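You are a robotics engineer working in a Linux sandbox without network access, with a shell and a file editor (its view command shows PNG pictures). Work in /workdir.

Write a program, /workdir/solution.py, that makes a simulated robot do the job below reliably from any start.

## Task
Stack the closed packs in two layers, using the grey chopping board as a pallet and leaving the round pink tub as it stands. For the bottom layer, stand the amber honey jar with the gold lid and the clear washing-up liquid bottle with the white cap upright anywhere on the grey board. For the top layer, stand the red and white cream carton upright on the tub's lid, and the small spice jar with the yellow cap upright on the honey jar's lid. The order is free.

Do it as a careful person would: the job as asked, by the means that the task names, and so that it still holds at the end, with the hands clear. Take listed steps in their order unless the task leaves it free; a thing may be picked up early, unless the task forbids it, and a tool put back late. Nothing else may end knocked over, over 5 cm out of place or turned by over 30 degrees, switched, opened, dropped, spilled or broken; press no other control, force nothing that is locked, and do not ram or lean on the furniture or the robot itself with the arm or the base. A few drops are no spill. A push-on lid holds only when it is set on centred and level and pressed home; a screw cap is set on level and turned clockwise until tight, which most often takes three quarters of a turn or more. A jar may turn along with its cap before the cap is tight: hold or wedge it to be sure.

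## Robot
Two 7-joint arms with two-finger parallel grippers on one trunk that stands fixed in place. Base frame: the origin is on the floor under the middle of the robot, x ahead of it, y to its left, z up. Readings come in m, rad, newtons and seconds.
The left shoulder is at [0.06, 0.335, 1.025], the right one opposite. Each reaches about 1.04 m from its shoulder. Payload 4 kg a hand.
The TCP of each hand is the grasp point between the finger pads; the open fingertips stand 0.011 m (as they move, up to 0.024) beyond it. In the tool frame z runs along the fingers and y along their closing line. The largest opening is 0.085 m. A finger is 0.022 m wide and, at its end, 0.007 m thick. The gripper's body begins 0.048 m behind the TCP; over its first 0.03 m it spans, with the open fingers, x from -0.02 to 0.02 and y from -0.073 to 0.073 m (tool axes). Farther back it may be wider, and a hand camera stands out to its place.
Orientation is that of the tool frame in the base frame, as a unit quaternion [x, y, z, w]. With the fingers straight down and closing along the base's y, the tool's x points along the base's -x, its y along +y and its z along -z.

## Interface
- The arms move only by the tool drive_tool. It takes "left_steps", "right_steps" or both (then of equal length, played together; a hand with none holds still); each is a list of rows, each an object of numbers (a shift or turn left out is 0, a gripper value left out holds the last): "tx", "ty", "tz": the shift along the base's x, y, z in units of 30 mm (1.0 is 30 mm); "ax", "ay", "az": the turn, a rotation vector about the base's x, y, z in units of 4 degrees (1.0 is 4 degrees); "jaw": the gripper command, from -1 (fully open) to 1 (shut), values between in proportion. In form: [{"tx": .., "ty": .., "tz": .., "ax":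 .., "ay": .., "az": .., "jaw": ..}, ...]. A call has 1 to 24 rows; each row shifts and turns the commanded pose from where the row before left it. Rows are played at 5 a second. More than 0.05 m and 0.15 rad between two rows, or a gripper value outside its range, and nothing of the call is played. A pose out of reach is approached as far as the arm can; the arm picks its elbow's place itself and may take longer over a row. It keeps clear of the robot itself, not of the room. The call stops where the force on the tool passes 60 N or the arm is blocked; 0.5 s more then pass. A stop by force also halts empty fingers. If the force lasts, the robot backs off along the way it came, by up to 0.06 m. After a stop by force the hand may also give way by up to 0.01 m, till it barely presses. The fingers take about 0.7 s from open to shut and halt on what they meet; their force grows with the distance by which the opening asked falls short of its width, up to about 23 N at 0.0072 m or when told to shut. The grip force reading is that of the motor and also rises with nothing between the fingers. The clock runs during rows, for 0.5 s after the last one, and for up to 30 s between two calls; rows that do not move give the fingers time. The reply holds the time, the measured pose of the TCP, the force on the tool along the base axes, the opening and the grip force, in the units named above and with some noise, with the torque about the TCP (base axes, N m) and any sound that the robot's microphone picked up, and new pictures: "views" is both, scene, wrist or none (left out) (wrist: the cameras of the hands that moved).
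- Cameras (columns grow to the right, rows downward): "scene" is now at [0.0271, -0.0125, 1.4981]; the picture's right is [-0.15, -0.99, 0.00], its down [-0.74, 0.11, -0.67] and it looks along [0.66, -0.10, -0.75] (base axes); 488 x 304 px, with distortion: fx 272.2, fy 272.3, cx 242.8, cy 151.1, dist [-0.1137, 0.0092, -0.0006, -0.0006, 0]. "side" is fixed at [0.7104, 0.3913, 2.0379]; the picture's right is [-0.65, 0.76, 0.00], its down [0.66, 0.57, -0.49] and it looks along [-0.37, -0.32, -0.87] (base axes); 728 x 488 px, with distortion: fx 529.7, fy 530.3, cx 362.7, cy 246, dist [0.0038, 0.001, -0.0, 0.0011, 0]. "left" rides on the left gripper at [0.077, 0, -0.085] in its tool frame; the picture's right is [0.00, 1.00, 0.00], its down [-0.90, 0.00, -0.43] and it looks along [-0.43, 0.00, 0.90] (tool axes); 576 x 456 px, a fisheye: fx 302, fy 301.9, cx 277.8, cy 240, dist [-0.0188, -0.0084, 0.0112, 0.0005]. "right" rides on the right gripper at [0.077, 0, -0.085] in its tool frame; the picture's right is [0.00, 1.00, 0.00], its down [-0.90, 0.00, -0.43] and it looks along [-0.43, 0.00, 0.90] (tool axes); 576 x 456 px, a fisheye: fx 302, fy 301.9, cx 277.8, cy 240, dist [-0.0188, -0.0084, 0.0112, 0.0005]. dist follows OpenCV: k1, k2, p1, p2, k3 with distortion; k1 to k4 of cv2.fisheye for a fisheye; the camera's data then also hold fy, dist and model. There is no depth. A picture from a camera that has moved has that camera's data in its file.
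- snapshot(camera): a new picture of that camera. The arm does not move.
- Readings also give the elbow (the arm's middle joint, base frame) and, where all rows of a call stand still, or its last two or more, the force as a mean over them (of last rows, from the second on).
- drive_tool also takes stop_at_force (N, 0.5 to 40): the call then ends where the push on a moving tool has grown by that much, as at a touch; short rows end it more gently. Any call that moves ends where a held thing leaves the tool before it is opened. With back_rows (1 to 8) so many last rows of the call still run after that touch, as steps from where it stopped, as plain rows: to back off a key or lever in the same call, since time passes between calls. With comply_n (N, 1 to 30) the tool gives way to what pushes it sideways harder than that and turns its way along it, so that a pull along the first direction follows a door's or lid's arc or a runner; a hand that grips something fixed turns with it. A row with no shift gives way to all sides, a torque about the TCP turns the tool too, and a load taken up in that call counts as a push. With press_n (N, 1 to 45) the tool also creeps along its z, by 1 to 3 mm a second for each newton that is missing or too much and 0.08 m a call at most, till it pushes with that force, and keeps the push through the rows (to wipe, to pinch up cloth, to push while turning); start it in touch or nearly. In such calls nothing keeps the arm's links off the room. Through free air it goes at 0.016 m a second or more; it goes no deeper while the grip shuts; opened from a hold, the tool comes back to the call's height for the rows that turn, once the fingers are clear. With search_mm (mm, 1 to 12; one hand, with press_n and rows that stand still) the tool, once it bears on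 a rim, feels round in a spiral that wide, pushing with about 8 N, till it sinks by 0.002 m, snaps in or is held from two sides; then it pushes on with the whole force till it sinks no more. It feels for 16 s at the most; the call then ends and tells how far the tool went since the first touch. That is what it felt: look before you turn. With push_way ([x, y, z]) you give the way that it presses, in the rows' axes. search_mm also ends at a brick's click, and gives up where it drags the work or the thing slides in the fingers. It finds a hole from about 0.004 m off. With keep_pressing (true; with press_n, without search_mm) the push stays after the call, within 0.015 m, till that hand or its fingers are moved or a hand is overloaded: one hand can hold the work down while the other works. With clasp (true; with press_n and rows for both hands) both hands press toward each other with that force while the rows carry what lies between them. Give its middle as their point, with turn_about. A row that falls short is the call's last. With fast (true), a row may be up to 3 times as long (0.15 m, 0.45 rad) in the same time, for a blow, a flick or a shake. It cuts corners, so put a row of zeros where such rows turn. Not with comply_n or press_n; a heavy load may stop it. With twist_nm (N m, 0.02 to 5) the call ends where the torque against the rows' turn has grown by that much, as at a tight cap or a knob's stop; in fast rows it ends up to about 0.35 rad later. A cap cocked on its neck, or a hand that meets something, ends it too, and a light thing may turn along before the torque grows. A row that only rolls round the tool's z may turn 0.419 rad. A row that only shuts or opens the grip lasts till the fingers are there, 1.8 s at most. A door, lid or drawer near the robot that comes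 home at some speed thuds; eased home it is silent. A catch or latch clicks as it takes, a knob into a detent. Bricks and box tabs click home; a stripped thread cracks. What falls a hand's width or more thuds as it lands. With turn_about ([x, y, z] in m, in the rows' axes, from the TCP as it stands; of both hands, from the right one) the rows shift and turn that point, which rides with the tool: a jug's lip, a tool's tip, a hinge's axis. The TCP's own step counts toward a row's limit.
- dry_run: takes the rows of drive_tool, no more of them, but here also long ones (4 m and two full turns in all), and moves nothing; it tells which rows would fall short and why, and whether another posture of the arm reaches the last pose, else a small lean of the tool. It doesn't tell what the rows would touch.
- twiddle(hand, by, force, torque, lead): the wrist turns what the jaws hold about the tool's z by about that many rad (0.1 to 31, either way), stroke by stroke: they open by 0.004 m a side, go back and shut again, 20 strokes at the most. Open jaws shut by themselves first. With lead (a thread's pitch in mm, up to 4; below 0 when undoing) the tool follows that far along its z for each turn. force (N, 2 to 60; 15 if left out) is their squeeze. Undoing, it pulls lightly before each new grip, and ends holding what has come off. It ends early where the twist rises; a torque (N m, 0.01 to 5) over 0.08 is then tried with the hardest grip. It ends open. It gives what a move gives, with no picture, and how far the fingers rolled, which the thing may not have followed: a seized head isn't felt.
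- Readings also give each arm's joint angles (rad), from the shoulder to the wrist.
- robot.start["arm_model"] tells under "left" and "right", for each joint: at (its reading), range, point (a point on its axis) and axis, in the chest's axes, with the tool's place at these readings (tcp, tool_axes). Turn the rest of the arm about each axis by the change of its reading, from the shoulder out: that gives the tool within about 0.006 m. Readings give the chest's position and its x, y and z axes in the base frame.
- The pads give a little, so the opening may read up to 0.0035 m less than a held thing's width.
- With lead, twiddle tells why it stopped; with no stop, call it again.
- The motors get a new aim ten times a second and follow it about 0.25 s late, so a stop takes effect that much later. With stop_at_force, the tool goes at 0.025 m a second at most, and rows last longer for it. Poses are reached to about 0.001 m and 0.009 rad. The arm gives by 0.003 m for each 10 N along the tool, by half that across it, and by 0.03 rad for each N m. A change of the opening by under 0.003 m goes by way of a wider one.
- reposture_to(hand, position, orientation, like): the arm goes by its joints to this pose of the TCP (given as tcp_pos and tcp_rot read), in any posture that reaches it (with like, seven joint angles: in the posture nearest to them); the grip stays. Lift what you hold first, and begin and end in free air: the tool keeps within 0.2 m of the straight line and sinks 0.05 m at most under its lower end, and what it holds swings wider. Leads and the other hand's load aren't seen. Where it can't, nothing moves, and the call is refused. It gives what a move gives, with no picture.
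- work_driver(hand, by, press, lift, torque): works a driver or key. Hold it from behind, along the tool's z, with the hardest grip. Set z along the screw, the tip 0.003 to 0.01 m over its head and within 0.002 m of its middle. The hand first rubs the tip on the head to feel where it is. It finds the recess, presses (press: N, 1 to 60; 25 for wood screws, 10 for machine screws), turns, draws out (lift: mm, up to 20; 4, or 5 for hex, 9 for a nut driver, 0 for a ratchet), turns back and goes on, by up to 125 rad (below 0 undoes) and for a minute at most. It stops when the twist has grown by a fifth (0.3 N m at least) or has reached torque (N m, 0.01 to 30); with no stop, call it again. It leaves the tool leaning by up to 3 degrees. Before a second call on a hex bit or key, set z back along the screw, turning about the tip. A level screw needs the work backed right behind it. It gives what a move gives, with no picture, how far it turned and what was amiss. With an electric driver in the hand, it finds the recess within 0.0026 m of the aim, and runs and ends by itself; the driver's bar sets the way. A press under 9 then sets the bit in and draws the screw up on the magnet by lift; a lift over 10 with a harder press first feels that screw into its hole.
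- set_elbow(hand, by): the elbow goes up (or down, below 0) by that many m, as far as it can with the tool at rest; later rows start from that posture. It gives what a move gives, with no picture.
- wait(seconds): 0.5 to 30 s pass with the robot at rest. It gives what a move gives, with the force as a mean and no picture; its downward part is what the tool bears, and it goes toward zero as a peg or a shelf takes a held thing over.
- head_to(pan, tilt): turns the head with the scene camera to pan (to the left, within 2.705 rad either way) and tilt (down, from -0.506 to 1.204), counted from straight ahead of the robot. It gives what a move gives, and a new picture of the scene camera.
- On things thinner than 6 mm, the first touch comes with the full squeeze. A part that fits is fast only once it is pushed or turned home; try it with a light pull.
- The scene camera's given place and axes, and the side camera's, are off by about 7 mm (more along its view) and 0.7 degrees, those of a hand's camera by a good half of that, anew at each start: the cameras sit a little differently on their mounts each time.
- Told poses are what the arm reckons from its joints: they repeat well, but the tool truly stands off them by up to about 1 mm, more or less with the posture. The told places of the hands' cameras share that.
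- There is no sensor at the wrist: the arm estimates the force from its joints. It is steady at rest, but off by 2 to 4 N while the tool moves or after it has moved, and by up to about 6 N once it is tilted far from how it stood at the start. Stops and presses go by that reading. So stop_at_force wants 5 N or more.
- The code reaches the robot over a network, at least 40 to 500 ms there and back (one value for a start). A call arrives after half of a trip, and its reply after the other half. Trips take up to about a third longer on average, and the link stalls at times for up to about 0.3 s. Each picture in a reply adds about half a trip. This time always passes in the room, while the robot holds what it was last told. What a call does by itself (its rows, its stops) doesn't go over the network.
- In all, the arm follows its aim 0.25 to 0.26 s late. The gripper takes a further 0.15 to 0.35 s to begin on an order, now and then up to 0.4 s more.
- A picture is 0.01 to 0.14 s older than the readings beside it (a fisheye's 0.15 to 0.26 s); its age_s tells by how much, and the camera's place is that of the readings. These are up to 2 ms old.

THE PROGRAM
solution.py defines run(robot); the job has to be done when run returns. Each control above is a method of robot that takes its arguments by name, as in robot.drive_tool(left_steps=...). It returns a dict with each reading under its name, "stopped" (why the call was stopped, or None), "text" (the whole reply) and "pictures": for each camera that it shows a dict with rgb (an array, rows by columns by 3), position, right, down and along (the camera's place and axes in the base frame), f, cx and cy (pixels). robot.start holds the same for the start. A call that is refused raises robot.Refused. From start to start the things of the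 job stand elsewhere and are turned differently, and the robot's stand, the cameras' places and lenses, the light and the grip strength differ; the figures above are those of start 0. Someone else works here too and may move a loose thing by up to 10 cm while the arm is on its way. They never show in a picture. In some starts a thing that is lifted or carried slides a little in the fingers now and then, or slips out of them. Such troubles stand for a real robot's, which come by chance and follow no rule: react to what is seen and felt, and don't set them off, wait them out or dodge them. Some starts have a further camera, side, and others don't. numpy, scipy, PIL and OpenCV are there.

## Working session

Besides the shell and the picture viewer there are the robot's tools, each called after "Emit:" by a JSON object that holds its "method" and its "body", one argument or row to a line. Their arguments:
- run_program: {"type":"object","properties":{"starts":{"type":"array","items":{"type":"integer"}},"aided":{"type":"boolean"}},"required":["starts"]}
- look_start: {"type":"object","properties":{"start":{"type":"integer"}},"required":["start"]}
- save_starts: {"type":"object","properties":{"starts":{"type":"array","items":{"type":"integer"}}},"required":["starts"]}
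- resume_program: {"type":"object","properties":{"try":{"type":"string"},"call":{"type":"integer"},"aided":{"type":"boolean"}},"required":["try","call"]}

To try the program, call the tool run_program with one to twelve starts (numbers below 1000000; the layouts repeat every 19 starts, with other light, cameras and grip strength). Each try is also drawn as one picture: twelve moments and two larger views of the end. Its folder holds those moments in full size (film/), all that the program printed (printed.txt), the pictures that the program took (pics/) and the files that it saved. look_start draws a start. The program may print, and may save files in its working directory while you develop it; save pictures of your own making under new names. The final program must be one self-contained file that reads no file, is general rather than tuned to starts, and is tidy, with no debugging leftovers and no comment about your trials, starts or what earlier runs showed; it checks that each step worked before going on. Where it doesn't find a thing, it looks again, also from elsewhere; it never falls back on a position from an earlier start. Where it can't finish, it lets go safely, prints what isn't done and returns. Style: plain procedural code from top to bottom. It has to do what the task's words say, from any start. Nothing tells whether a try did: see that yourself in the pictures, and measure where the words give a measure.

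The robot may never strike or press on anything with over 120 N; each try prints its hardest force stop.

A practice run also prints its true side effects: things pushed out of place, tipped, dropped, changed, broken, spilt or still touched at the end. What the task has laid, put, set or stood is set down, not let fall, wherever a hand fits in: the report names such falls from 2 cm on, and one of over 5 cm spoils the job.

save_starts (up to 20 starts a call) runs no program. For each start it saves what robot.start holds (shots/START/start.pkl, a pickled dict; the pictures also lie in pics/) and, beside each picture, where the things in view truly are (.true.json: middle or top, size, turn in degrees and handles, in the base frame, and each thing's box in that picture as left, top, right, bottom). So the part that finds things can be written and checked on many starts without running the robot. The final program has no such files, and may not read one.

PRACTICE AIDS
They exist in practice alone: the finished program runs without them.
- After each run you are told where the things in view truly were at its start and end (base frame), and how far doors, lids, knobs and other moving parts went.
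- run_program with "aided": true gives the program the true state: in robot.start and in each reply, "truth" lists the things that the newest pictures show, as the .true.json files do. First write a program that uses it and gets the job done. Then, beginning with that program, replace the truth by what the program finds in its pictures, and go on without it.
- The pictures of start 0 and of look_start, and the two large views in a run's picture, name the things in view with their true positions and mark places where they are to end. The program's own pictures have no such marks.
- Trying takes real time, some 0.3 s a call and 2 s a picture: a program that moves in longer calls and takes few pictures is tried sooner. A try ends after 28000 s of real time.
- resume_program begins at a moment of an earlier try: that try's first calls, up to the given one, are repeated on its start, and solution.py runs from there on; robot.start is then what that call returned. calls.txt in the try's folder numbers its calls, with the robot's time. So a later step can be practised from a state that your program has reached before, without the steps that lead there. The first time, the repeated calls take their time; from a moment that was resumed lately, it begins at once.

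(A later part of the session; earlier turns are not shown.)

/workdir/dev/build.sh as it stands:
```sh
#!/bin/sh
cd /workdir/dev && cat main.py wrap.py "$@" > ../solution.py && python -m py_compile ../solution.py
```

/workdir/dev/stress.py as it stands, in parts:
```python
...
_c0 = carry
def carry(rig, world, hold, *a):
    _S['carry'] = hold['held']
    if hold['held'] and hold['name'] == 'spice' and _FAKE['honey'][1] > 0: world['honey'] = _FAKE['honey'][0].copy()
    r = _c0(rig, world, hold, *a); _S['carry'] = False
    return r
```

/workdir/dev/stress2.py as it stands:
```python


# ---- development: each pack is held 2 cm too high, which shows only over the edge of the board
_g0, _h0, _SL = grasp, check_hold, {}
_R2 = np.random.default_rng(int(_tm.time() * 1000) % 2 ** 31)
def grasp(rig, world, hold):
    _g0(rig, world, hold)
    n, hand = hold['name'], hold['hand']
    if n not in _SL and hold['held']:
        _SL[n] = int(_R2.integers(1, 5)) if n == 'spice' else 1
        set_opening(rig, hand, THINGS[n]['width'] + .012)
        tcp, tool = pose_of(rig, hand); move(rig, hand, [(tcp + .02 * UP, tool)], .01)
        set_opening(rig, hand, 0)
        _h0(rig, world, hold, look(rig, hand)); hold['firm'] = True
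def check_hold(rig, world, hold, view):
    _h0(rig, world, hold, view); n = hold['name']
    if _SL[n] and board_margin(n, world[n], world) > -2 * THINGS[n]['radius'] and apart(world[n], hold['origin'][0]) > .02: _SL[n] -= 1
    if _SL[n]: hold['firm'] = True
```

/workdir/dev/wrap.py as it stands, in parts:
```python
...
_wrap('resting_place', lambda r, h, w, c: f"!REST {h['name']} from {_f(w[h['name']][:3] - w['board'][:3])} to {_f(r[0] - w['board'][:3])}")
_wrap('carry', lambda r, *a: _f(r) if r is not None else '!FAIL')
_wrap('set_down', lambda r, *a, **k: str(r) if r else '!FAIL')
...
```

```bash
cd /workdir && sed -n 430,900p dev/main.py
```

```text
    return np.vstack([balls, half, half * [1, -1, 1, 1]])


def obstacles(name, world):
    """Upright cylinders (x, y, radius, top) for all that stands on the bench besides a pack."""
    cylinders = []
    for other, (x, y, z, _) in others(name, world):
        cylinders.append((x, y, THINGS[other]['radius'], z + THINGS[other]['height']))
        if other == 'roll':
            cylinders.append((x, y, 0.068, z + 0.022))
    return np.array(cylinders)


def board_margin(name, feet, world):
    """How far a pack on these spots stands inside the edge of the board."""
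    local = (feet[..., :3] - world['board'][:3]) @ turns(world['board'][3])
    return (BOARD_HALF - abs(local[..., :2])).min(-1) - THINGS[name]['radius']


def in_place(name, world):
    support = GOALS[name]
    if name not in world or support not in world:
        return False
    if support == 'board':
        return abs(world[name][2] - BOARD_TOP) < 0.02 and board_margin(name, world[name], world) > 0.003
    near_middle = apart(world[name], world[support]) < 0.4 * THINGS[support]['radius']
    return near_middle and abs(world[name][2] - top_of(support, world)[2]) < 0.02


def goal_of(name, world):
    """Where a pack's foot is to go. On the board that is a roomy spot: the tall bottle behind, the jar in front."""
    if GOALS[name] != 'board':
        return top_of(GOALS[name], world)
    shifts = np.arange(-0.13, 0.13, 0.002)
    spots = world['board'][:3] + np.stack(np.meshgrid(shifts, shifts, 0), -1).reshape(-1, 3)
    cylinders = obstacles(name, world)
    room = (apart(spots[:, None], cylinders) - cylinders[:, 2]).min(1) - THINGS[name]['radius']
    margin = np.minimum(room, board_margin(name, spots, world))
    behind = 1 if name == 'bottle' else -1
    return spots[np.argmax(10 * np.minimum(margin, 0.018) + room + 0.5 * behind * spots[:, 0])]


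def way_to(tcp, tool):
    """The TCP's places on its way to a grip: at travel height, stood off along the fingers, and there."""
    before = tcp - STAND_OFF * tool[:, 2]
    return np.array([np.append(before[:2], TRAVEL_HEIGHT), before, tcp])


def best_heading(hand, tcp, pitch, cylinders, face=None):
    """The cost and heading of the best way to a grip: clear of other things and within easy reach."""
    natural = np.degrees(np.arctan2(*(tcp - SHOULDER[hand])[1::-1]))
    swerves = np.arange(-70, 71, 5) if face is None else (face - natural + 45) % 90 + np.array([-135, -45, 45])
    balls = hand_balls(OPENING)
    way_in = balls[:, :3] - np.linspace(0, STAND_OFF, 6)[:, None, None] * UP
    options = []
    for swerve in swerves:
        tool = aim(natural + swerve, pitch)
        centres = (tcp + way_in @ tool.T)[..., None, :]
        beside, above = apart(centres, cylinders) - cylinders[:, 2], centres[..., 2] - cylinders[:, 3]
        gap = (np.hypot(np.maximum(beside, 0), np.maximum(above, 0)) - balls[:, 3:]).min()
        reach = np.linalg.norm(way_to(tcp, tool) - WRIST_TO_TCP * tool[:, 2] - SHOULDER[hand], axis=1)
        strains = [abs(swerve) / 40, (0.025 - gap) / 0.008, (reach.max() - 0.55) / 0.1, (0.31 - reach.min()) / 0.025]
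        possible = gap > 0.002 and reach.max() < 0.73
        options.append(((np.maximum(strains, 0) ** 2).sum() if possible else np.inf, natural + swerve))
    return min(options)


def plans_for(name, world):
    """Ways to move a pack to its goal: the hand, its pitch and its heading at either end, each with a cost."""
    pack, cylinders = THINGS[name], obstacles(name, world)
    start, end = world[name][:3] + pack['grip'] * UP, goal_of(name, world) + pack['grip'] * UP
    face = np.degrees(world[name][3]) if 'square' in pack else None
    plans = []
    for hand in SIDE:
        for rank, pitch in enumerate(pack['pitches']):
            start_cost, first = best_heading(hand, start, pitch, cylinders, face)
            end_cost, last = best_heading(hand, end, pitch, cylinders)
            plans.append(dict(name=name, hand=hand, pitch=pitch, first=first, last=last,
                              cost=start_cost + end_cost + 0.4 * rank))
    return plans


def next_plan(world, tries):
    """The best plan for a pack that is not in place yet, by and large in the order of GOALS."""
    best, lowest = None, np.inf
    for rank, (name, support) in enumerate(GOALS.items()):
        ready = {name, support, 'board'} <= set(world) and (support not in GOALS or in_place(support, world))
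        if ready and not in_place(name, world) and sum(tried[0] == name for tried in tries) < 8:
            for plan in plans_for(name, world):
                cost = plan['cost'] + 16 * rank + 0.3 * tries.count((name, plan['hand'], plan['pitch'])) ** 2
                if cost < lowest:
                    best, lowest = plan, cost
    return best


def route(hold, world, goal, heading):
    """A low way for a held pack to just above a goal, round or over what stands between: (foot, heading) pairs."""
    name, pack = hold['name'], THINGS[hold['name']]
    start, cylinders, balls = world[name], obstacles(name, world), hand_balls(pack['width'])
    shares = np.linspace(0, 1, 30)
    headings = hold['heading'] + shares * (heading - hold['heading'])
    # The lowest point of each part of the hand and of the pack, seen from the pack's foot, at each share of the way.
    parts = np.array([[*(balls[:, :3] - hold['foot']) @ aim(turn, hold['pitch']).T - balls[:, 3:] * UP, np.zeros(3)]
                      for turn in headings])
    touching = np.append(balls[:, 3], pack['radius'])[:, None] + cylinders[:, 2]
    clearing = cylinders[:, 3] - parts[..., 2:]
    at_start = apart((start[:3] + parts[0])[:, None], cylinders)
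    too_near = np.minimum(touching + 0.013, np.where(start[2] + 0.01 < clearing[0], at_start - 0.001, np.inf))
    line = goal[:2] - start[:2]
    across = np.array([-line[1], line[0]]) / (np.linalg.norm(line) + 1e-9)
    bench_front = world['board'][0] - BOARD_HALF[0] - 0.018
    options = []
    for widest in (0.2, 0.35, 0.5, 0.65, 0.8):
        bow = np.sin(np.interp(shares, [0, widest, 1], [0, np.pi / 2, np.pi]))
        for detour in np.arange(-0.12, 0.121, 0.004):
            ground = start[:2] + np.outer(shares, line) + np.outer(detour * bow, across)
            under = apart((ground[:, None] + parts[..., :2])[:, :, None], cylinders) < too_near
            heights = CLEARANCE + (under * clearing).max((1, 2), initial=BENCH)
            heights = np.minimum(np.maximum.accumulate(heights), np.maximum.accumulate(heights[::-1])[::-1])
            risk = 1 + 20 * (heights - BENCH) + 300 * np.maximum(0, bench_front - ground[:, 0])
            options.append((apart(ground[1:], ground[:-1]) @ risk[1:] + 2 * heights.max(), ground, heights))
    _, ground, heights = min(options, key=lambda option: option[0])
    way = []
    for i in range(len(ground) - 1):
        level = max(heights[i:i + 2])
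        if not way or way[-1][0][2] != level:
            way.append((np.append(ground[i], level), headings[i]))
        way.append((np.append(ground[i + 1], level), headings[i + 1]))
    return way


def resting_place(hold, world, course):
    """The nearest (foot, heading) to stand a held pack on: its origin, or on its course but off the board's edge."""
    name = hold['name']
    uneven = 2 * THINGS[name]['radius'] + 0.04
    level = [point for point in course if point[0][2] < LOW and not -uneven < board_margin(name, point[0], world) < 0]
    return min([hold['origin']] + level, key=lambda point: apart(point[0], world[name]))


def postures(rig, hand, tcp, tool):
    """Joint angles that reach a pose far from the joints' limits, with the elbow on either side; the best first."""
    model = rig['robot'].start['arm_model'][hand]
    low, high = (np.array(model['range']) + [0.15, -0.15]).T
    low[1], low[5] = 0.3, 0.1

    def misfit(angles):
        point, axes = np.array(model['tcp']), np.array(model['tool_axes']).T
        joints = Rotation.from_rotvec(np.array(model['axis']) * (angles - model['at'])[:, None]).as_matrix()
        for joint, pivot in zip(joints[::-1], np.array(model['point'])[::-1]):
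            point, axes = pivot + joint @ (point - pivot), joint @ axes
        return np.concatenate([300 * (point + SHOULDER[hand] * UP - tcp), 60 * (axes - tool).ravel(),
                               angles * [1, 2, 1, 0, 1, 0.3, 0.5]])

    fits = [least_squares(misfit, [out, 0.5, out, 1.5, 0, 1, 0], bounds=(low, high)) for out in (-1.5, 1.5)]
    return [fit.x for fit in sorted(fits, key=lambda fit: fit.cost)]


# ---------------------------------------------------------------- moving

def pose_of(rig, hand):
    reading = rig['reading']
    return np.array(reading[hand + '_tcp_pos']), Rotation.from_quat(reading[hand + '_tcp_rot']).as_matrix()


def rows_through(poses, step):
    """Rows that lead straight from pose to pose, each at most a step long."""
    rows = []
    for (tcp, tool), (next_tcp, next_tool) in zip(poses, poses[1:]):
        shift, turn = next_tcp - tcp, Rotation.from_matrix(next_tool @ tool.T).as_rotvec()
        count = int(max(np.linalg.norm(shift), np.linalg.norm(turn) / 4) / step) + 1
        values = np.concatenate([shift / 0.03, np.degrees(turn) / 4]) / count
        rows += [dict(zip(('tx', 'ty', 'tz', 'ax', 'ay', 'az'), values.tolist()))] * count
    return rows


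def move(rig, hand, poses, step=0.03, **options):
    """Go through the poses and come to rest. True if the hand arrived without being stopped."""
    rows = rows_through([pose_of(rig, hand)] + poses, step) + [{}, {}]
    for i in range(0, len(rows), 24):
        rig['reading'] = rig['robot'].drive_tool(**{hand + '_steps': rows[i:i + 24]}, **options)
        if rig['reading']['stopped']:
            return False
    return is_at(rig, hand, *poses[-1])


def is_at(rig, hand, tcp, tool):
    now_tcp, now_tool = pose_of(rig, hand)
    return np.linalg.norm(now_tcp - tcp) < 0.004 and abs(now_tool - tool).max() < 0.04


def swing(rig, hand, tcp, tool, then=()):
    """Cross high above the bench to a pose, if possible in a posture that can go on through further poses."""
    robot = rig['robot']
    here, axes = pose_of(rig, hand)
    if here[2] < TRAVEL_HEIGHT - 0.01:
        move(rig, hand, [(np.append(here[:2], TRAVEL_HEIGHT), axes)])
    for angles in postures(rig, hand, tcp, tool):
        try:
            rig['reading'] = robot.reposture_to(hand=hand, position=tcp.tolist(), like=angles.tolist(),
                                                orientation=Rotation.from_matrix(tool).as_quat().tolist())
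        except robot.Refused:
            continue
        rows = rows_through([pose_of(rig, hand), *then], step=1)
        if not rows or 'fall short' not in robot.dry_run(**{hand + '_steps': rows})['text']:
            break
    return is_at(rig, hand, tcp, tool) or move(rig, hand, [(tcp, tool)])


def set_opening(rig, hand, opening):
    rig['reading'] = rig['robot'].drive_tool(**{hand + '_steps': [{'jaw': 1 - 2 * opening / OPENING}, {}, {}]})


def opening_of(rig, hand):
    return rig['reading'][hand + '_gripper_width']


def go_to_lookout(rig, hands, lookout):
    """Bring hands to a lookout, first the one that is nearer the middle."""
    x, y, z, heading, pitch = lookout
    for hand in sorted(hands, key=lambda hand: SIDE[hand] * pose_of(rig, hand)[0][1]):
        pose = np.array([x, SIDE[hand] * y, z]), aim(SIDE[hand] * heading, pitch)
        if not is_at(rig, hand, *pose):
            swing(rig, hand, *pose)


# ---------------------------------------------------------------- the job

def calibrate(rig):
    """Find how each hand's camera sits on its mount, in tool axes; it stays as told where the fit is poor."""
    for hand in SIDE:
        (tcp, tool), picture = pose_of(rig, hand), rig['robot'].start['pictures'][hand]
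        rig['mounts'][hand] = (picture['position'] - tcp) @ tool, tool.T @ camera_axes(picture)
    views, poses = {hand: [] for hand in SIDE}, {hand: [] for hand in SIDE}
    for lookout in CALIBRATION_POSES:
        go_to_lookout(rig, SIDE, lookout)
        rig['reading'] = rig['robot'].wait(seconds=0.5)
        for hand in SIDE:
            views[hand].append(look(rig, hand))
            poses[hand].append(pose_of(rig, hand))
    for hand in SIDE:
        mount, fit = fit_mount(rig['mounts'][hand], views[hand], poses[hand])
        if fit > SEEN_CLEARLY:
            rig['mounts'][hand] = mount


def survey(rig, earlier):
    """Find everything with the hands out of the way, from further lookouts while something is missing."""
    world = {'clutter': []}
    for lookout in LOOKOUTS:
        go_to_lookout(rig, SIDE, lookout)
        find_all([look(rig, camera) for camera in ('scene', 'left', 'right')], world, earlier)
        if all(name in world for pair in GOALS.items() for name in pair):
            break
    go_to_lookout(rig, SIDE, LOOKOUTS[0])
    return world


def approach(rig, world, plan):
    """Bring the open fingers round a pack, correcting by sight.

    False, with the hand clear, if things are not as planned; a pack that is gone is struck from the world.
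    """
    name, hand = plan['name'], plan['hand']
    planned, lift = world[name], THINGS[name]['grip'] * UP
    tool, last_tool = aim(plan['first'], plan['pitch']), aim(plan['last'], plan['pitch'])
    way_in = [(tcp, tool) for tcp in way_to(planned[:3] + lift, tool)]
    way_out = [(tcp, last_tool) for tcp in way_to(goal_of(name, world) + lift, last_tool)[::-1]]
    go_to_lookout(rig, [OTHER[hand]], LOOKOUTS[0])
    if not swing(rig, hand, *way_in[0], then=way_in[1:] + way_out):
        return False
    for back, rise in ((STAND_OFF, 0.11), (STAND_OFF, 0), (0.045, 0), (0, 0)):
        pose = world[name][:3] + lift - back * tool[:, 2] + rise * UP, tool
        arrived = move(rig, hand, [pose]) if back == STAND_OFF else move(rig, hand, [pose], 0.015, stop_at_force=10)
        view = look(rig, hand)
        world[name], fit = find_again(name, view, world, leeway=0.005 if rise else 0.03)
        askew = rise and 'square' in THINGS[name] and np.cos(4 * (world[name][3] - planned[3])) < 0.85
        moved = askew or apart(world[name], planned) > MOVED or keep_track(name, [view], world)
        if fit < SEEN:
            del world[name]
        if fit < SEEN or moved or not arrived:
            if back < STAND_OFF:
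                move(rig, hand, [way_in[1]], 0.015)
            return False
    return True


def heading_and_pitch(tool):
    return np.degrees([np.arctan2(tool[1, 2], tool[0, 2]), np.arcsin(-tool[2, 2])])


def grasp(rig, world, hold):
    """Shut the fingers on a pack and note, in tool axes, how it sits. It is held if width and picture are right."""
    name, hand, pack = hold['name'], hold['hand'], THINGS[hold['name']]
    set_opening(rig, hand, 0)
    tcp, tool = pose_of(rig, hand)
    heading, pitch = heading_and_pitch(tool)
    view = look(rig, hand)
    world[name], _ = refine(name, [view], np.append(tcp[:2], world[name][2:]))
    top, fit = find_held(name, view, np.radians(heading), top_of(name, world), top_of(name, world))
    foot = top - pack['height'] * UP
    if foot[2] < LOW:
        foot[2] = np.clip(foot[2], BENCH, BOARD_TOP)
    world[name] = np.append(foot, np.radians(heading))
    top, foot = (top - tcp) @ tool, (foot - tcp) @ tool
    hold.update(held=abs(opening_of(rig, hand) - pack['width']) < 0.006 and fit > SEEN, seen=True, firm=True,
                heading=heading, pitch=pitch, top=top, foot=foot, first=(pitch, top, foot))


def check_hold(rig, world, hold, view):
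    """Measure how far a held pack has slid and tipped, to allow for both. Unseen, it is taken to hang by its top."""
    name, pack, opening = hold['name'], THINGS[hold['name']], opening_of(rig, hold['hand'])
    tcp, tool = pose_of(rig, hold['hand'])
    heading, _ = heading_and_pitch(tool)
    pitch, first_top, first_foot = hold['first']
    top, fit = find_held(name, view, np.radians(heading), tcp + tool @ first_top, tcp + tool @ hold['top'])
    top = (top - tcp) @ tool if fit > SEEN else np.zeros(3)
    ahead, _, up = aim(0, pitch) @ (top - first_top)
    hold.update(held=opening > 0.015, seen=fit > SEEN, heading=heading, top=top,
                firm=up > -0.01 and abs(ahead) < 0.005 and abs(opening - pack['width']) < 0.006,
                pitch=pitch - np.degrees(2 * ahead / pack['height']), foot=first_foot + up * UP @ aim(0, pitch))
    world[name] = np.append(tcp + tool @ hold['foot'], np.radians(heading))


def held_pose(hold, foot, heading):
    """The pose of the hand that has a held pack upright on a spot."""
    tool = aim(heading, hold['pitch'])
    return foot - tool @ hold['foot'], tool


def lower(rig, hold, level):
    """Lower a held pack slowly toward a level. True if it was felt to touch."""
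    tcp, tool = pose_of(rig, hold['hand'])
    tcp[2] = level + THINGS[hold['name']]['grip'] - 0.016
    move(rig, hold['hand'], [(tcp, tool)], 0.0012, stop_at_force=6)
    return bool(rig['reading']['stopped'])


def regrip(rig, world, hold):
    """Stand a pack that has slid on what is below it, between the loosened fingers, and take it again lower down."""
    name, hand, pack = hold['name'], hold['hand'], THINGS[hold['name']]
    lower(rig, hold, BENCH + 0.01)
    set_opening(rig, hand, pack['width'] + 0.016)
    hold['held'] = False
    world[name][2] = (BENCH + BOARD_TOP) / 2
    place, fit = find_again(name, look(rig, hand), world, leeway=0.03)
    if fit > SEEN and apart(place, world[name]) < 0.03:
        world[name] = place
        pose = place[:3] + pack['grip'] * UP, aim(hold['heading'], hold['first'][0])
        if move(rig, hand, [pose], 0.005, stop_at_force=10):
            grasp(rig, world, hold)


def carry(rig, world, hold, spot, heading, regrips=5):
    """Carry a held pack to just above a spot, or else its goal, with a look at it and round it after each leg.

    Gives the spot, or None if the pack is lost or its way is blocked.
    """
    name, hand = hold['name'], hold['hand']
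    way, stops = None, 0
    for _ in range(60):
        if not hold['held'] or stops > 3:
            break
        goal = goal_of(name, world) if spot is None else spot
        if way is None:
            way = course = route(hold, world, goal, heading)
        if not way:
            return goal if apart(goal, world[name]) < 0.03 else np.append(world[name][:2], goal[2])
        if regrips and not hold['firm'] and world[name][2] < LOW:
            rest = resting_place(hold, world, course)
            if apart(rest[0], world[name]) < 0.008 or carry(rig, world, hold, *rest, regrips=0) is not None:
                regrip(rig, world, hold)
            way, regrips = None, regrips - 1
            continue
        steps = np.diff([world[name][:3]] + [foot for foot, _ in way], axis=0)
        count = 1 if steps[0, 2] > 0.006 else max(1, np.searchsorted(np.cumsum(np.linalg.norm(steps, axis=1)), LEG))
        arrived = move(rig, hand, [held_pose(hold, *point) for point in way[:count]], 0.018)
        arrived &= np.linalg.norm(rig['reading'][hand + '_ft_force']) < 20
        stops += not arrived
        view = look(rig, hand)
        check_hold(rig, world, hold, view)
        moved = keep_track(name, [view, look(rig, OTHER[hand])], world)
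        way = None if moved or not arrived else way[count:]
    return None


def set_down(rig, world, hold, spot):
    """Lower a held pack onto a spot. True if it touched at the height of that spot."""
    move(rig, hold['hand'], [held_pose(hold, spot + 0.01 * UP, hold['heading'])], 0.005, stop_at_force=8)
    touched = lower(rig, hold, spot[2])
    check_hold(rig, world, hold, look(rig, hold['hand']))
    if not touched or hold['seen'] and abs(world[hold['name']][2] - spot[2]) > 0.008:
        return False
    world[hold['name']][2] = spot[2]
    return True


def transfer(rig, world, plan):
    """Take a pack to its goal; failing that, stand it where it came from, or else where it is. Then let go."""
    name, hand = plan['name'], plan['hand']
    hold = dict(name=name, hand=hand, origin=(world[name][:3], plan['first']))
    grasp(rig, world, hold)
    for target in ((None, plan['last']), hold['origin']):
        spot = carry(rig, world, hold, *target)
        if not hold['held'] or spot is not None and any(set_down(rig, world, hold, spot) for _ in range(2)):
            break
    else:
        lower(rig, hold, BENCH)
    set_opening(rig, hand, OPENING)
    tcp, tool = pose_of(rig, hand)
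    move(rig, hand, [(tcp - STAND_OFF * tool[:, 2], tool)], 0.015)


def run(robot):
    rig = dict(robot=robot, reading=robot.start, mounts={})
    calibrate(rig)
    robot.head_to(pan=0, tilt=0.72)
    world, tries = survey(rig, {}), []
    while plan := next_plan(world, tries):
        tries.append((plan['name'], plan['hand'], plan['pitch']))
        if approach(rig, world, plan):
            transfer(rig, world, plan)
        elif plan['name'] in world:
            continue
        world = survey(rig, world)
    undone = [f'the {name} on the {support}' for name, support in GOALS.items() if not in_place(name, world)]
    print('Not done: ' + ', '.join(undone) + '.' if undone else 'All four packs stand in place.')
```

```bash
cd /workdir && sed -i "s/_wrap('carry', lambda r, \*a: /_wrap('carry', lambda r, *a, **k: /" dev/wrap.py && sed -i "s/^def carry(rig, world, hold, \*a):/def carry(rig, world, hold, *a, **k):/; s/r = _c0(rig, world, hold, \*a);/r = _c0(rig, world, hold, *a, **k);/" dev/stress.py && grep -n "carry" dev/wrap.py dev/stress.py && dev/build.sh stress2.py && echo built
```

```text
dev/wrap.py:54:_wrap('carry', lambda r, *a, **k: _f(r) if r is not None else '!FAIL')
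dev/stress.py:32:    if f and f[1] > 0 and _S['tag'] == ('keep_track' if 'spice' in _FAKE and name == 'honey' else 'approach') and (_S['tag'] == 'approach' or _S.get('carry')):
dev/stress.py:37:_c0 = carry
dev/stress.py:38:def carry(rig, world, hold, *a, **k):
dev/stress.py:39:    _S['carry'] = hold['held']
dev/stress.py:41:    r = _c0(rig, world, hold, *a, **k); _S['carry'] = False
built
```

Emit:
{"method": "run_program", "body": {
  "starts": [38,41,45,47,51,55]
}}

```text
start 38: the program ran to its end; ended at 417 s after 262 calls; force stops 0; side effects: none; picture: runs/014_start38/film.png
truly, at the start (base frame, m): bottle of washing-up liquid middle [0.754, 0.097, 1.006], turned -83.0 degrees; grey chopping board top [0.57, 0.065, 0.908], turned -90.0 degrees; jar of honey middle [0.49, -0.374, 0.964], turned -129.0 degrees; single cream carton middle [0.489, -0.137, 0.974], turned 5.0 degrees; lid middle [0.57, 0.12, 1.009], turned -90.0 degrees; spice jar middle [0.516, 0.247, 0.95], turned 179.0 degrees; lid middle [0.489, -0.137, 1.039], turned 5.0 degrees; lid middle [0.516, 0.247, 0.994], turned 179.0 degrees; lid middle [0.49, -0.374, 1.017], turned -129.0 degrees; tub of beetroot dip middle [0.57, 0.12, 0.959], turned -90.0 degrees; second board on the long bench middle [0.537, -0.25, 0.904], turned -90.0 degrees; grey chopping board middle [0.57, 0.065, 0.904], turned -90.0 degrees; far kitchen roll middle [0.699, 0.276, 1.035], turned 60.0 degrees; lid middle [0.754, 0.097, 1.107], turned -83.0 degrees
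truly, at the end (base frame, m): bottle of washing-up liquid middle [0.618, -0.001, 1.014], turned -100.0 degrees; jar of honey middle [0.516, -0.019, 0.964], turned -100.0 degrees; single cream carton middle [0.571, 0.121, 1.08], turned 42.0 degrees; lid middle [0.57, 0.12, 1.009], turned -90.0 degrees; spice jar middle [0.515, -0.018, 1.074], turned 173.0 degrees; lid middle [0.571, 0.121, 1.145], turned 42.0 degrees; lid middle [0.515, -0.018, 1.119], turned 173.0 degrees; far kitchen roll middle [0.699, 0.276, 1.035], turned 60.0 degrees; lid middle [0.618, -0.001, 1.115], turned -100.0 degrees; lid middle [0.516, -0.019, 1.017], turned -100.0 degrees
All four packs stand in place.

start 41: the program ran to its end; ended at 654 s after 308 calls; force stops 0; side effects: none; picture: runs/014_start41/film.png
truly, at the start (base frame, m): bottle of washing-up liquid middle [0.82, 0.049, 1.006], turned -25.0 degrees; jar of honey middle [0.599, -0.319, 0.964], turned -115.0 degrees; single cream carton middle [0.58, -0.225, 0.974], turned -88.0 degrees; lid middle [0.67, 0.12, 1.009], turned -90.0 degrees; spice jar middle [0.618, 0.262, 0.95], turned 142.0 degrees; lid middle [0.58, -0.225, 1.039], turned -88.0 degrees; lid middle [0.599, -0.319, 1.017], turned -115.0 degrees; lid middle [0.618, 0.262, 0.994], turned 142.0 degrees; tub of beetroot dip middle [0.67, 0.12, 0.959], turned -90.0 degrees; grey chopping board middle [0.67, 0.065, 0.904], turned -90.0 degrees; second board on the long bench middle [0.637, -0.25, 0.904], turned -90.0 degrees
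truly, at the end (base frame, m): bottle of washing-up liquid middle [0.717, -0.002, 1.014], turned -41.0 degrees; grey chopping board top [0.67, 0.065, 0.908], turned -90.0 degrees; jar of honey middle [0.613, -0.019, 0.964], turned -77.0 degrees; single cream carton middle [0.673, 0.118, 1.08], turned -20.0 degrees; lid middle [0.67, 0.12, 1.009], turned -90.0 degrees; spice jar middle [0.613, -0.019, 1.074], turned 128.0 degrees; lid middle [0.673, 0.118, 1.145], turned -20.0 degrees; lid middle [0.613, -0.019, 1.119], turned 128.0 degrees
All four packs stand in place.

start 45: the program ran to its end; ended at 484 s after 313 calls; force stops 0; side effects: none; picture: runs/014_start45/film.png
truly, at the start (base frame, m): bottle of washing-up liquid middle [0.772, 0.073, 1.006], turned -137.0 degrees; jar of honey middle [0.547, -0.382, 0.964], turned -9.0 degrees; single cream carton middle [0.569, -0.221, 0.974], turned 176.0 degrees; lid middle [0.62, 0.12, 1.009], turned -90.0 degrees; spice jar middle [0.521, 0.274, 0.95], turned -3.0 degrees; lid middle [0.569, -0.221, 1.039], turned 176.0 degrees; lid middle [0.521, 0.274, 0.994], turned -3.0 degrees; lid middle [0.547, -0.382, 1.017], turned -9.0 degrees; tub of beetroot dip middle [0.62, 0.12, 0.959], turned -90.0 degrees; second board on the long bench middle [0.587, -0.25, 0.904], turned -90.0 degrees; grey chopping board middle [0.62, 0.065, 0.904], turned -90.0 degrees; lid middle [0.772, 0.073, 1.107], turned -137.0 degrees
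truly, at the end (base frame, m): bottle of washing-up liquid middle [0.669, -0.003, 1.014], turned -146.0 degrees; jar of honey middle [0.566, -0.02, 0.964], turned 25.0 degrees; single cream carton middle [0.622, 0.122, 1.08], turned -141.0 degrees; lid middle [0.62, 0.12, 1.009], turned -90.0 degrees; spice jar middle [0.566, -0.021, 1.074], turned -32.0 degrees; lid middle [0.622, 0.122, 1.145], turned -141.0 degrees; lid middle [0.566, -0.021, 1.119], turned -32.0 degrees
All four packs stand in place.

start 47: the program ran to its end; ended at 503 s after 301 calls; force stops 0; side effects: none; picture: runs/014_start47/film.png
truly, at the start (base frame, m): bottle of washing-up liquid middle [0.726, 0.083, 1.006], turned -150.0 degrees; jar of honey middle [0.463, -0.268, 0.964], turned 97.0 degrees; single cream carton middle [0.475, -0.164, 0.974], turned -54.0 degrees; lid middle [0.57, 0.12, 1.009], turned -90.0 degrees; spice jar middle [0.5, 0.323, 0.95], turned -130.0 degrees; lid middle [0.475, -0.164, 1.039], turned -54.0 degrees; lid middle [0.463, -0.268, 1.017], turned 97.0 degrees; lid middle [0.5, 0.323, 0.994], turned -130.0 degrees; tub of beetroot dip middle [0.57, 0.12, 0.959], turned -90.0 degrees; grey chopping board middle [0.57, 0.065, 0.904], turned -90.0 degrees; second board on the long bench middle [0.537, -0.25, 0.904], turned -90.0 degrees; lid middle [0.726, 0.083, 1.107], turned -150.0 degrees; far kitchen roll middle [0.699, 0.276, 1.035], turned 60.0 degrees
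truly, at the end (base frame, m): bottle of washing-up liquid middle [0.62, -0.002, 1.014], turned -160.0 degrees; grey chopping board top [0.57, 0.065, 0.908], turned -90.0 degrees; jar of honey middle [0.517, -0.023, 0.964], turned 142.0 degrees; single cream carton middle [0.571, 0.119, 1.08], turned -23.0 degrees; lid middle [0.57, 0.12, 1.009], turned -90.0 degrees; spice jar middle [0.517, -0.023, 1.074], turned -148.0 degrees; lid middle [0.571, 0.119, 1.145], turned -23.0 degrees; lid middle [0.517, -0.023, 1.119], turned -148.0 degrees; far kitchen roll middle [0.699, 0.276, 1.035], turned 60.0 degrees; lid middle [0.62, -0.002, 1.115], turned -160.0 degrees; lid middle [0.517, -0.023, 1.017], turned 142.0 degrees
All four packs stand in place.

start 51: the program ran to its end; ended at 599 s after 312 calls; force stops 0; side effects: none; picture: runs/014_start51/film.png
truly, at the start (base frame, m): bottle of washing-up liquid middle [0.891, 0.018, 1.006], turned 99.0 degrees; grey chopping board top [0.62, 0.065, 0.908], turned -90.0 degrees; jar of honey middle [0.533, -0.283, 0.964], turned -155.0 degrees; single cream carton middle [0.516, -0.162, 0.974], turned 72.0 degrees; lid middle [0.62, 0.12, 1.009], turned -90.0 degrees; spice jar middle [0.581, 0.326, 0.95], turned 1.0 degrees; lid middle [0.516, -0.162, 1.039], turned 72.0 degrees; lid middle [0.533, -0.283, 1.017], turned -155.0 degrees; lid middle [0.581, 0.326, 0.994], turned 1.0 degrees; tub of beetroot dip middle [0.62, 0.12, 0.959], turned -90.0 degrees; second board on the long bench middle [0.587, -0.25, 0.904], turned -90.0 degrees; grey chopping board middle [0.62, 0.065, 0.904], turned -90.0 degrees
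truly, at the end (base frame, m): bottle of washing-up liquid middle [0.668, -0.002, 1.014], turned 96.0 degrees; jar of honey middle [0.564, -0.023, 0.964], turned -131.0 degrees; single cream carton middle [0.619, 0.119, 1.08], turned 69.0 degrees; lid middle [0.62, 0.12, 1.009], turned -90.0 degrees; spice jar middle [0.563, -0.022, 1.074], turned -33.0 degrees; lid middle [0.619, 0.119, 1.145], turned 69.0 degrees; lid middle [0.563, -0.022, 1.119], turned -33.0 degrees
All four packs stand in place.

start 55: the program ran to its end; ended at 549 s after 300 calls; force stops 0; side effects: none; picture: runs/014_start55/film.png
truly, at the start (base frame, m): bottle of washing-up liquid middle [0.78, 0.074, 1.006], turned -28.0 degrees; grey chopping board top [0.62, 0.065, 0.908], turned -90.0 degrees; jar of honey middle [0.567, -0.368, 0.964], turned -161.0 degrees; single cream carton middle [0.553, -0.145, 0.974], turned 126.0 degrees; lid middle [0.62, 0.12, 1.009], turned -90.0 degrees; spice jar middle [0.497, 0.309, 0.95], turned -82.0 degrees; lid middle [0.553, -0.145, 1.039], turned 126.0 degrees; lid middle [0.497, 0.309, 0.994], turned -82.0 degrees; lid middle [0.567, -0.368, 1.017], turned -161.0 degrees; tub of beetroot dip middle [0.62, 0.12, 0.959], turned -90.0 degrees; second board on the long bench middle [0.587, -0.25, 0.904], turned -90.0 degrees; grey chopping board middle [0.62, 0.065, 0.904], turned -90.0 degrees; lid middle [0.78, 0.074, 1.107], turned -28.0 degrees
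truly, at the end (base frame, m): bottle of washing-up liquid middle [0.669, -0.003, 1.014], turned -27.0 degrees; jar of honey middle [0.567, -0.019, 0.964], turned -126.0 degrees; single cream carton middle [0.621, 0.119, 1.08], turned 159.0 degrees; lid middle [0.62, 0.12, 1.009], turned -90.0 degrees; spice jar middle [0.567, -0.019, 1.074], turned -98.0 degrees; lid middle [0.621, 0.119, 1.145], turned 159.0 degrees; lid middle [0.567, -0.019, 1.119], turned -98.0 degrees
All four packs stand in place.
```

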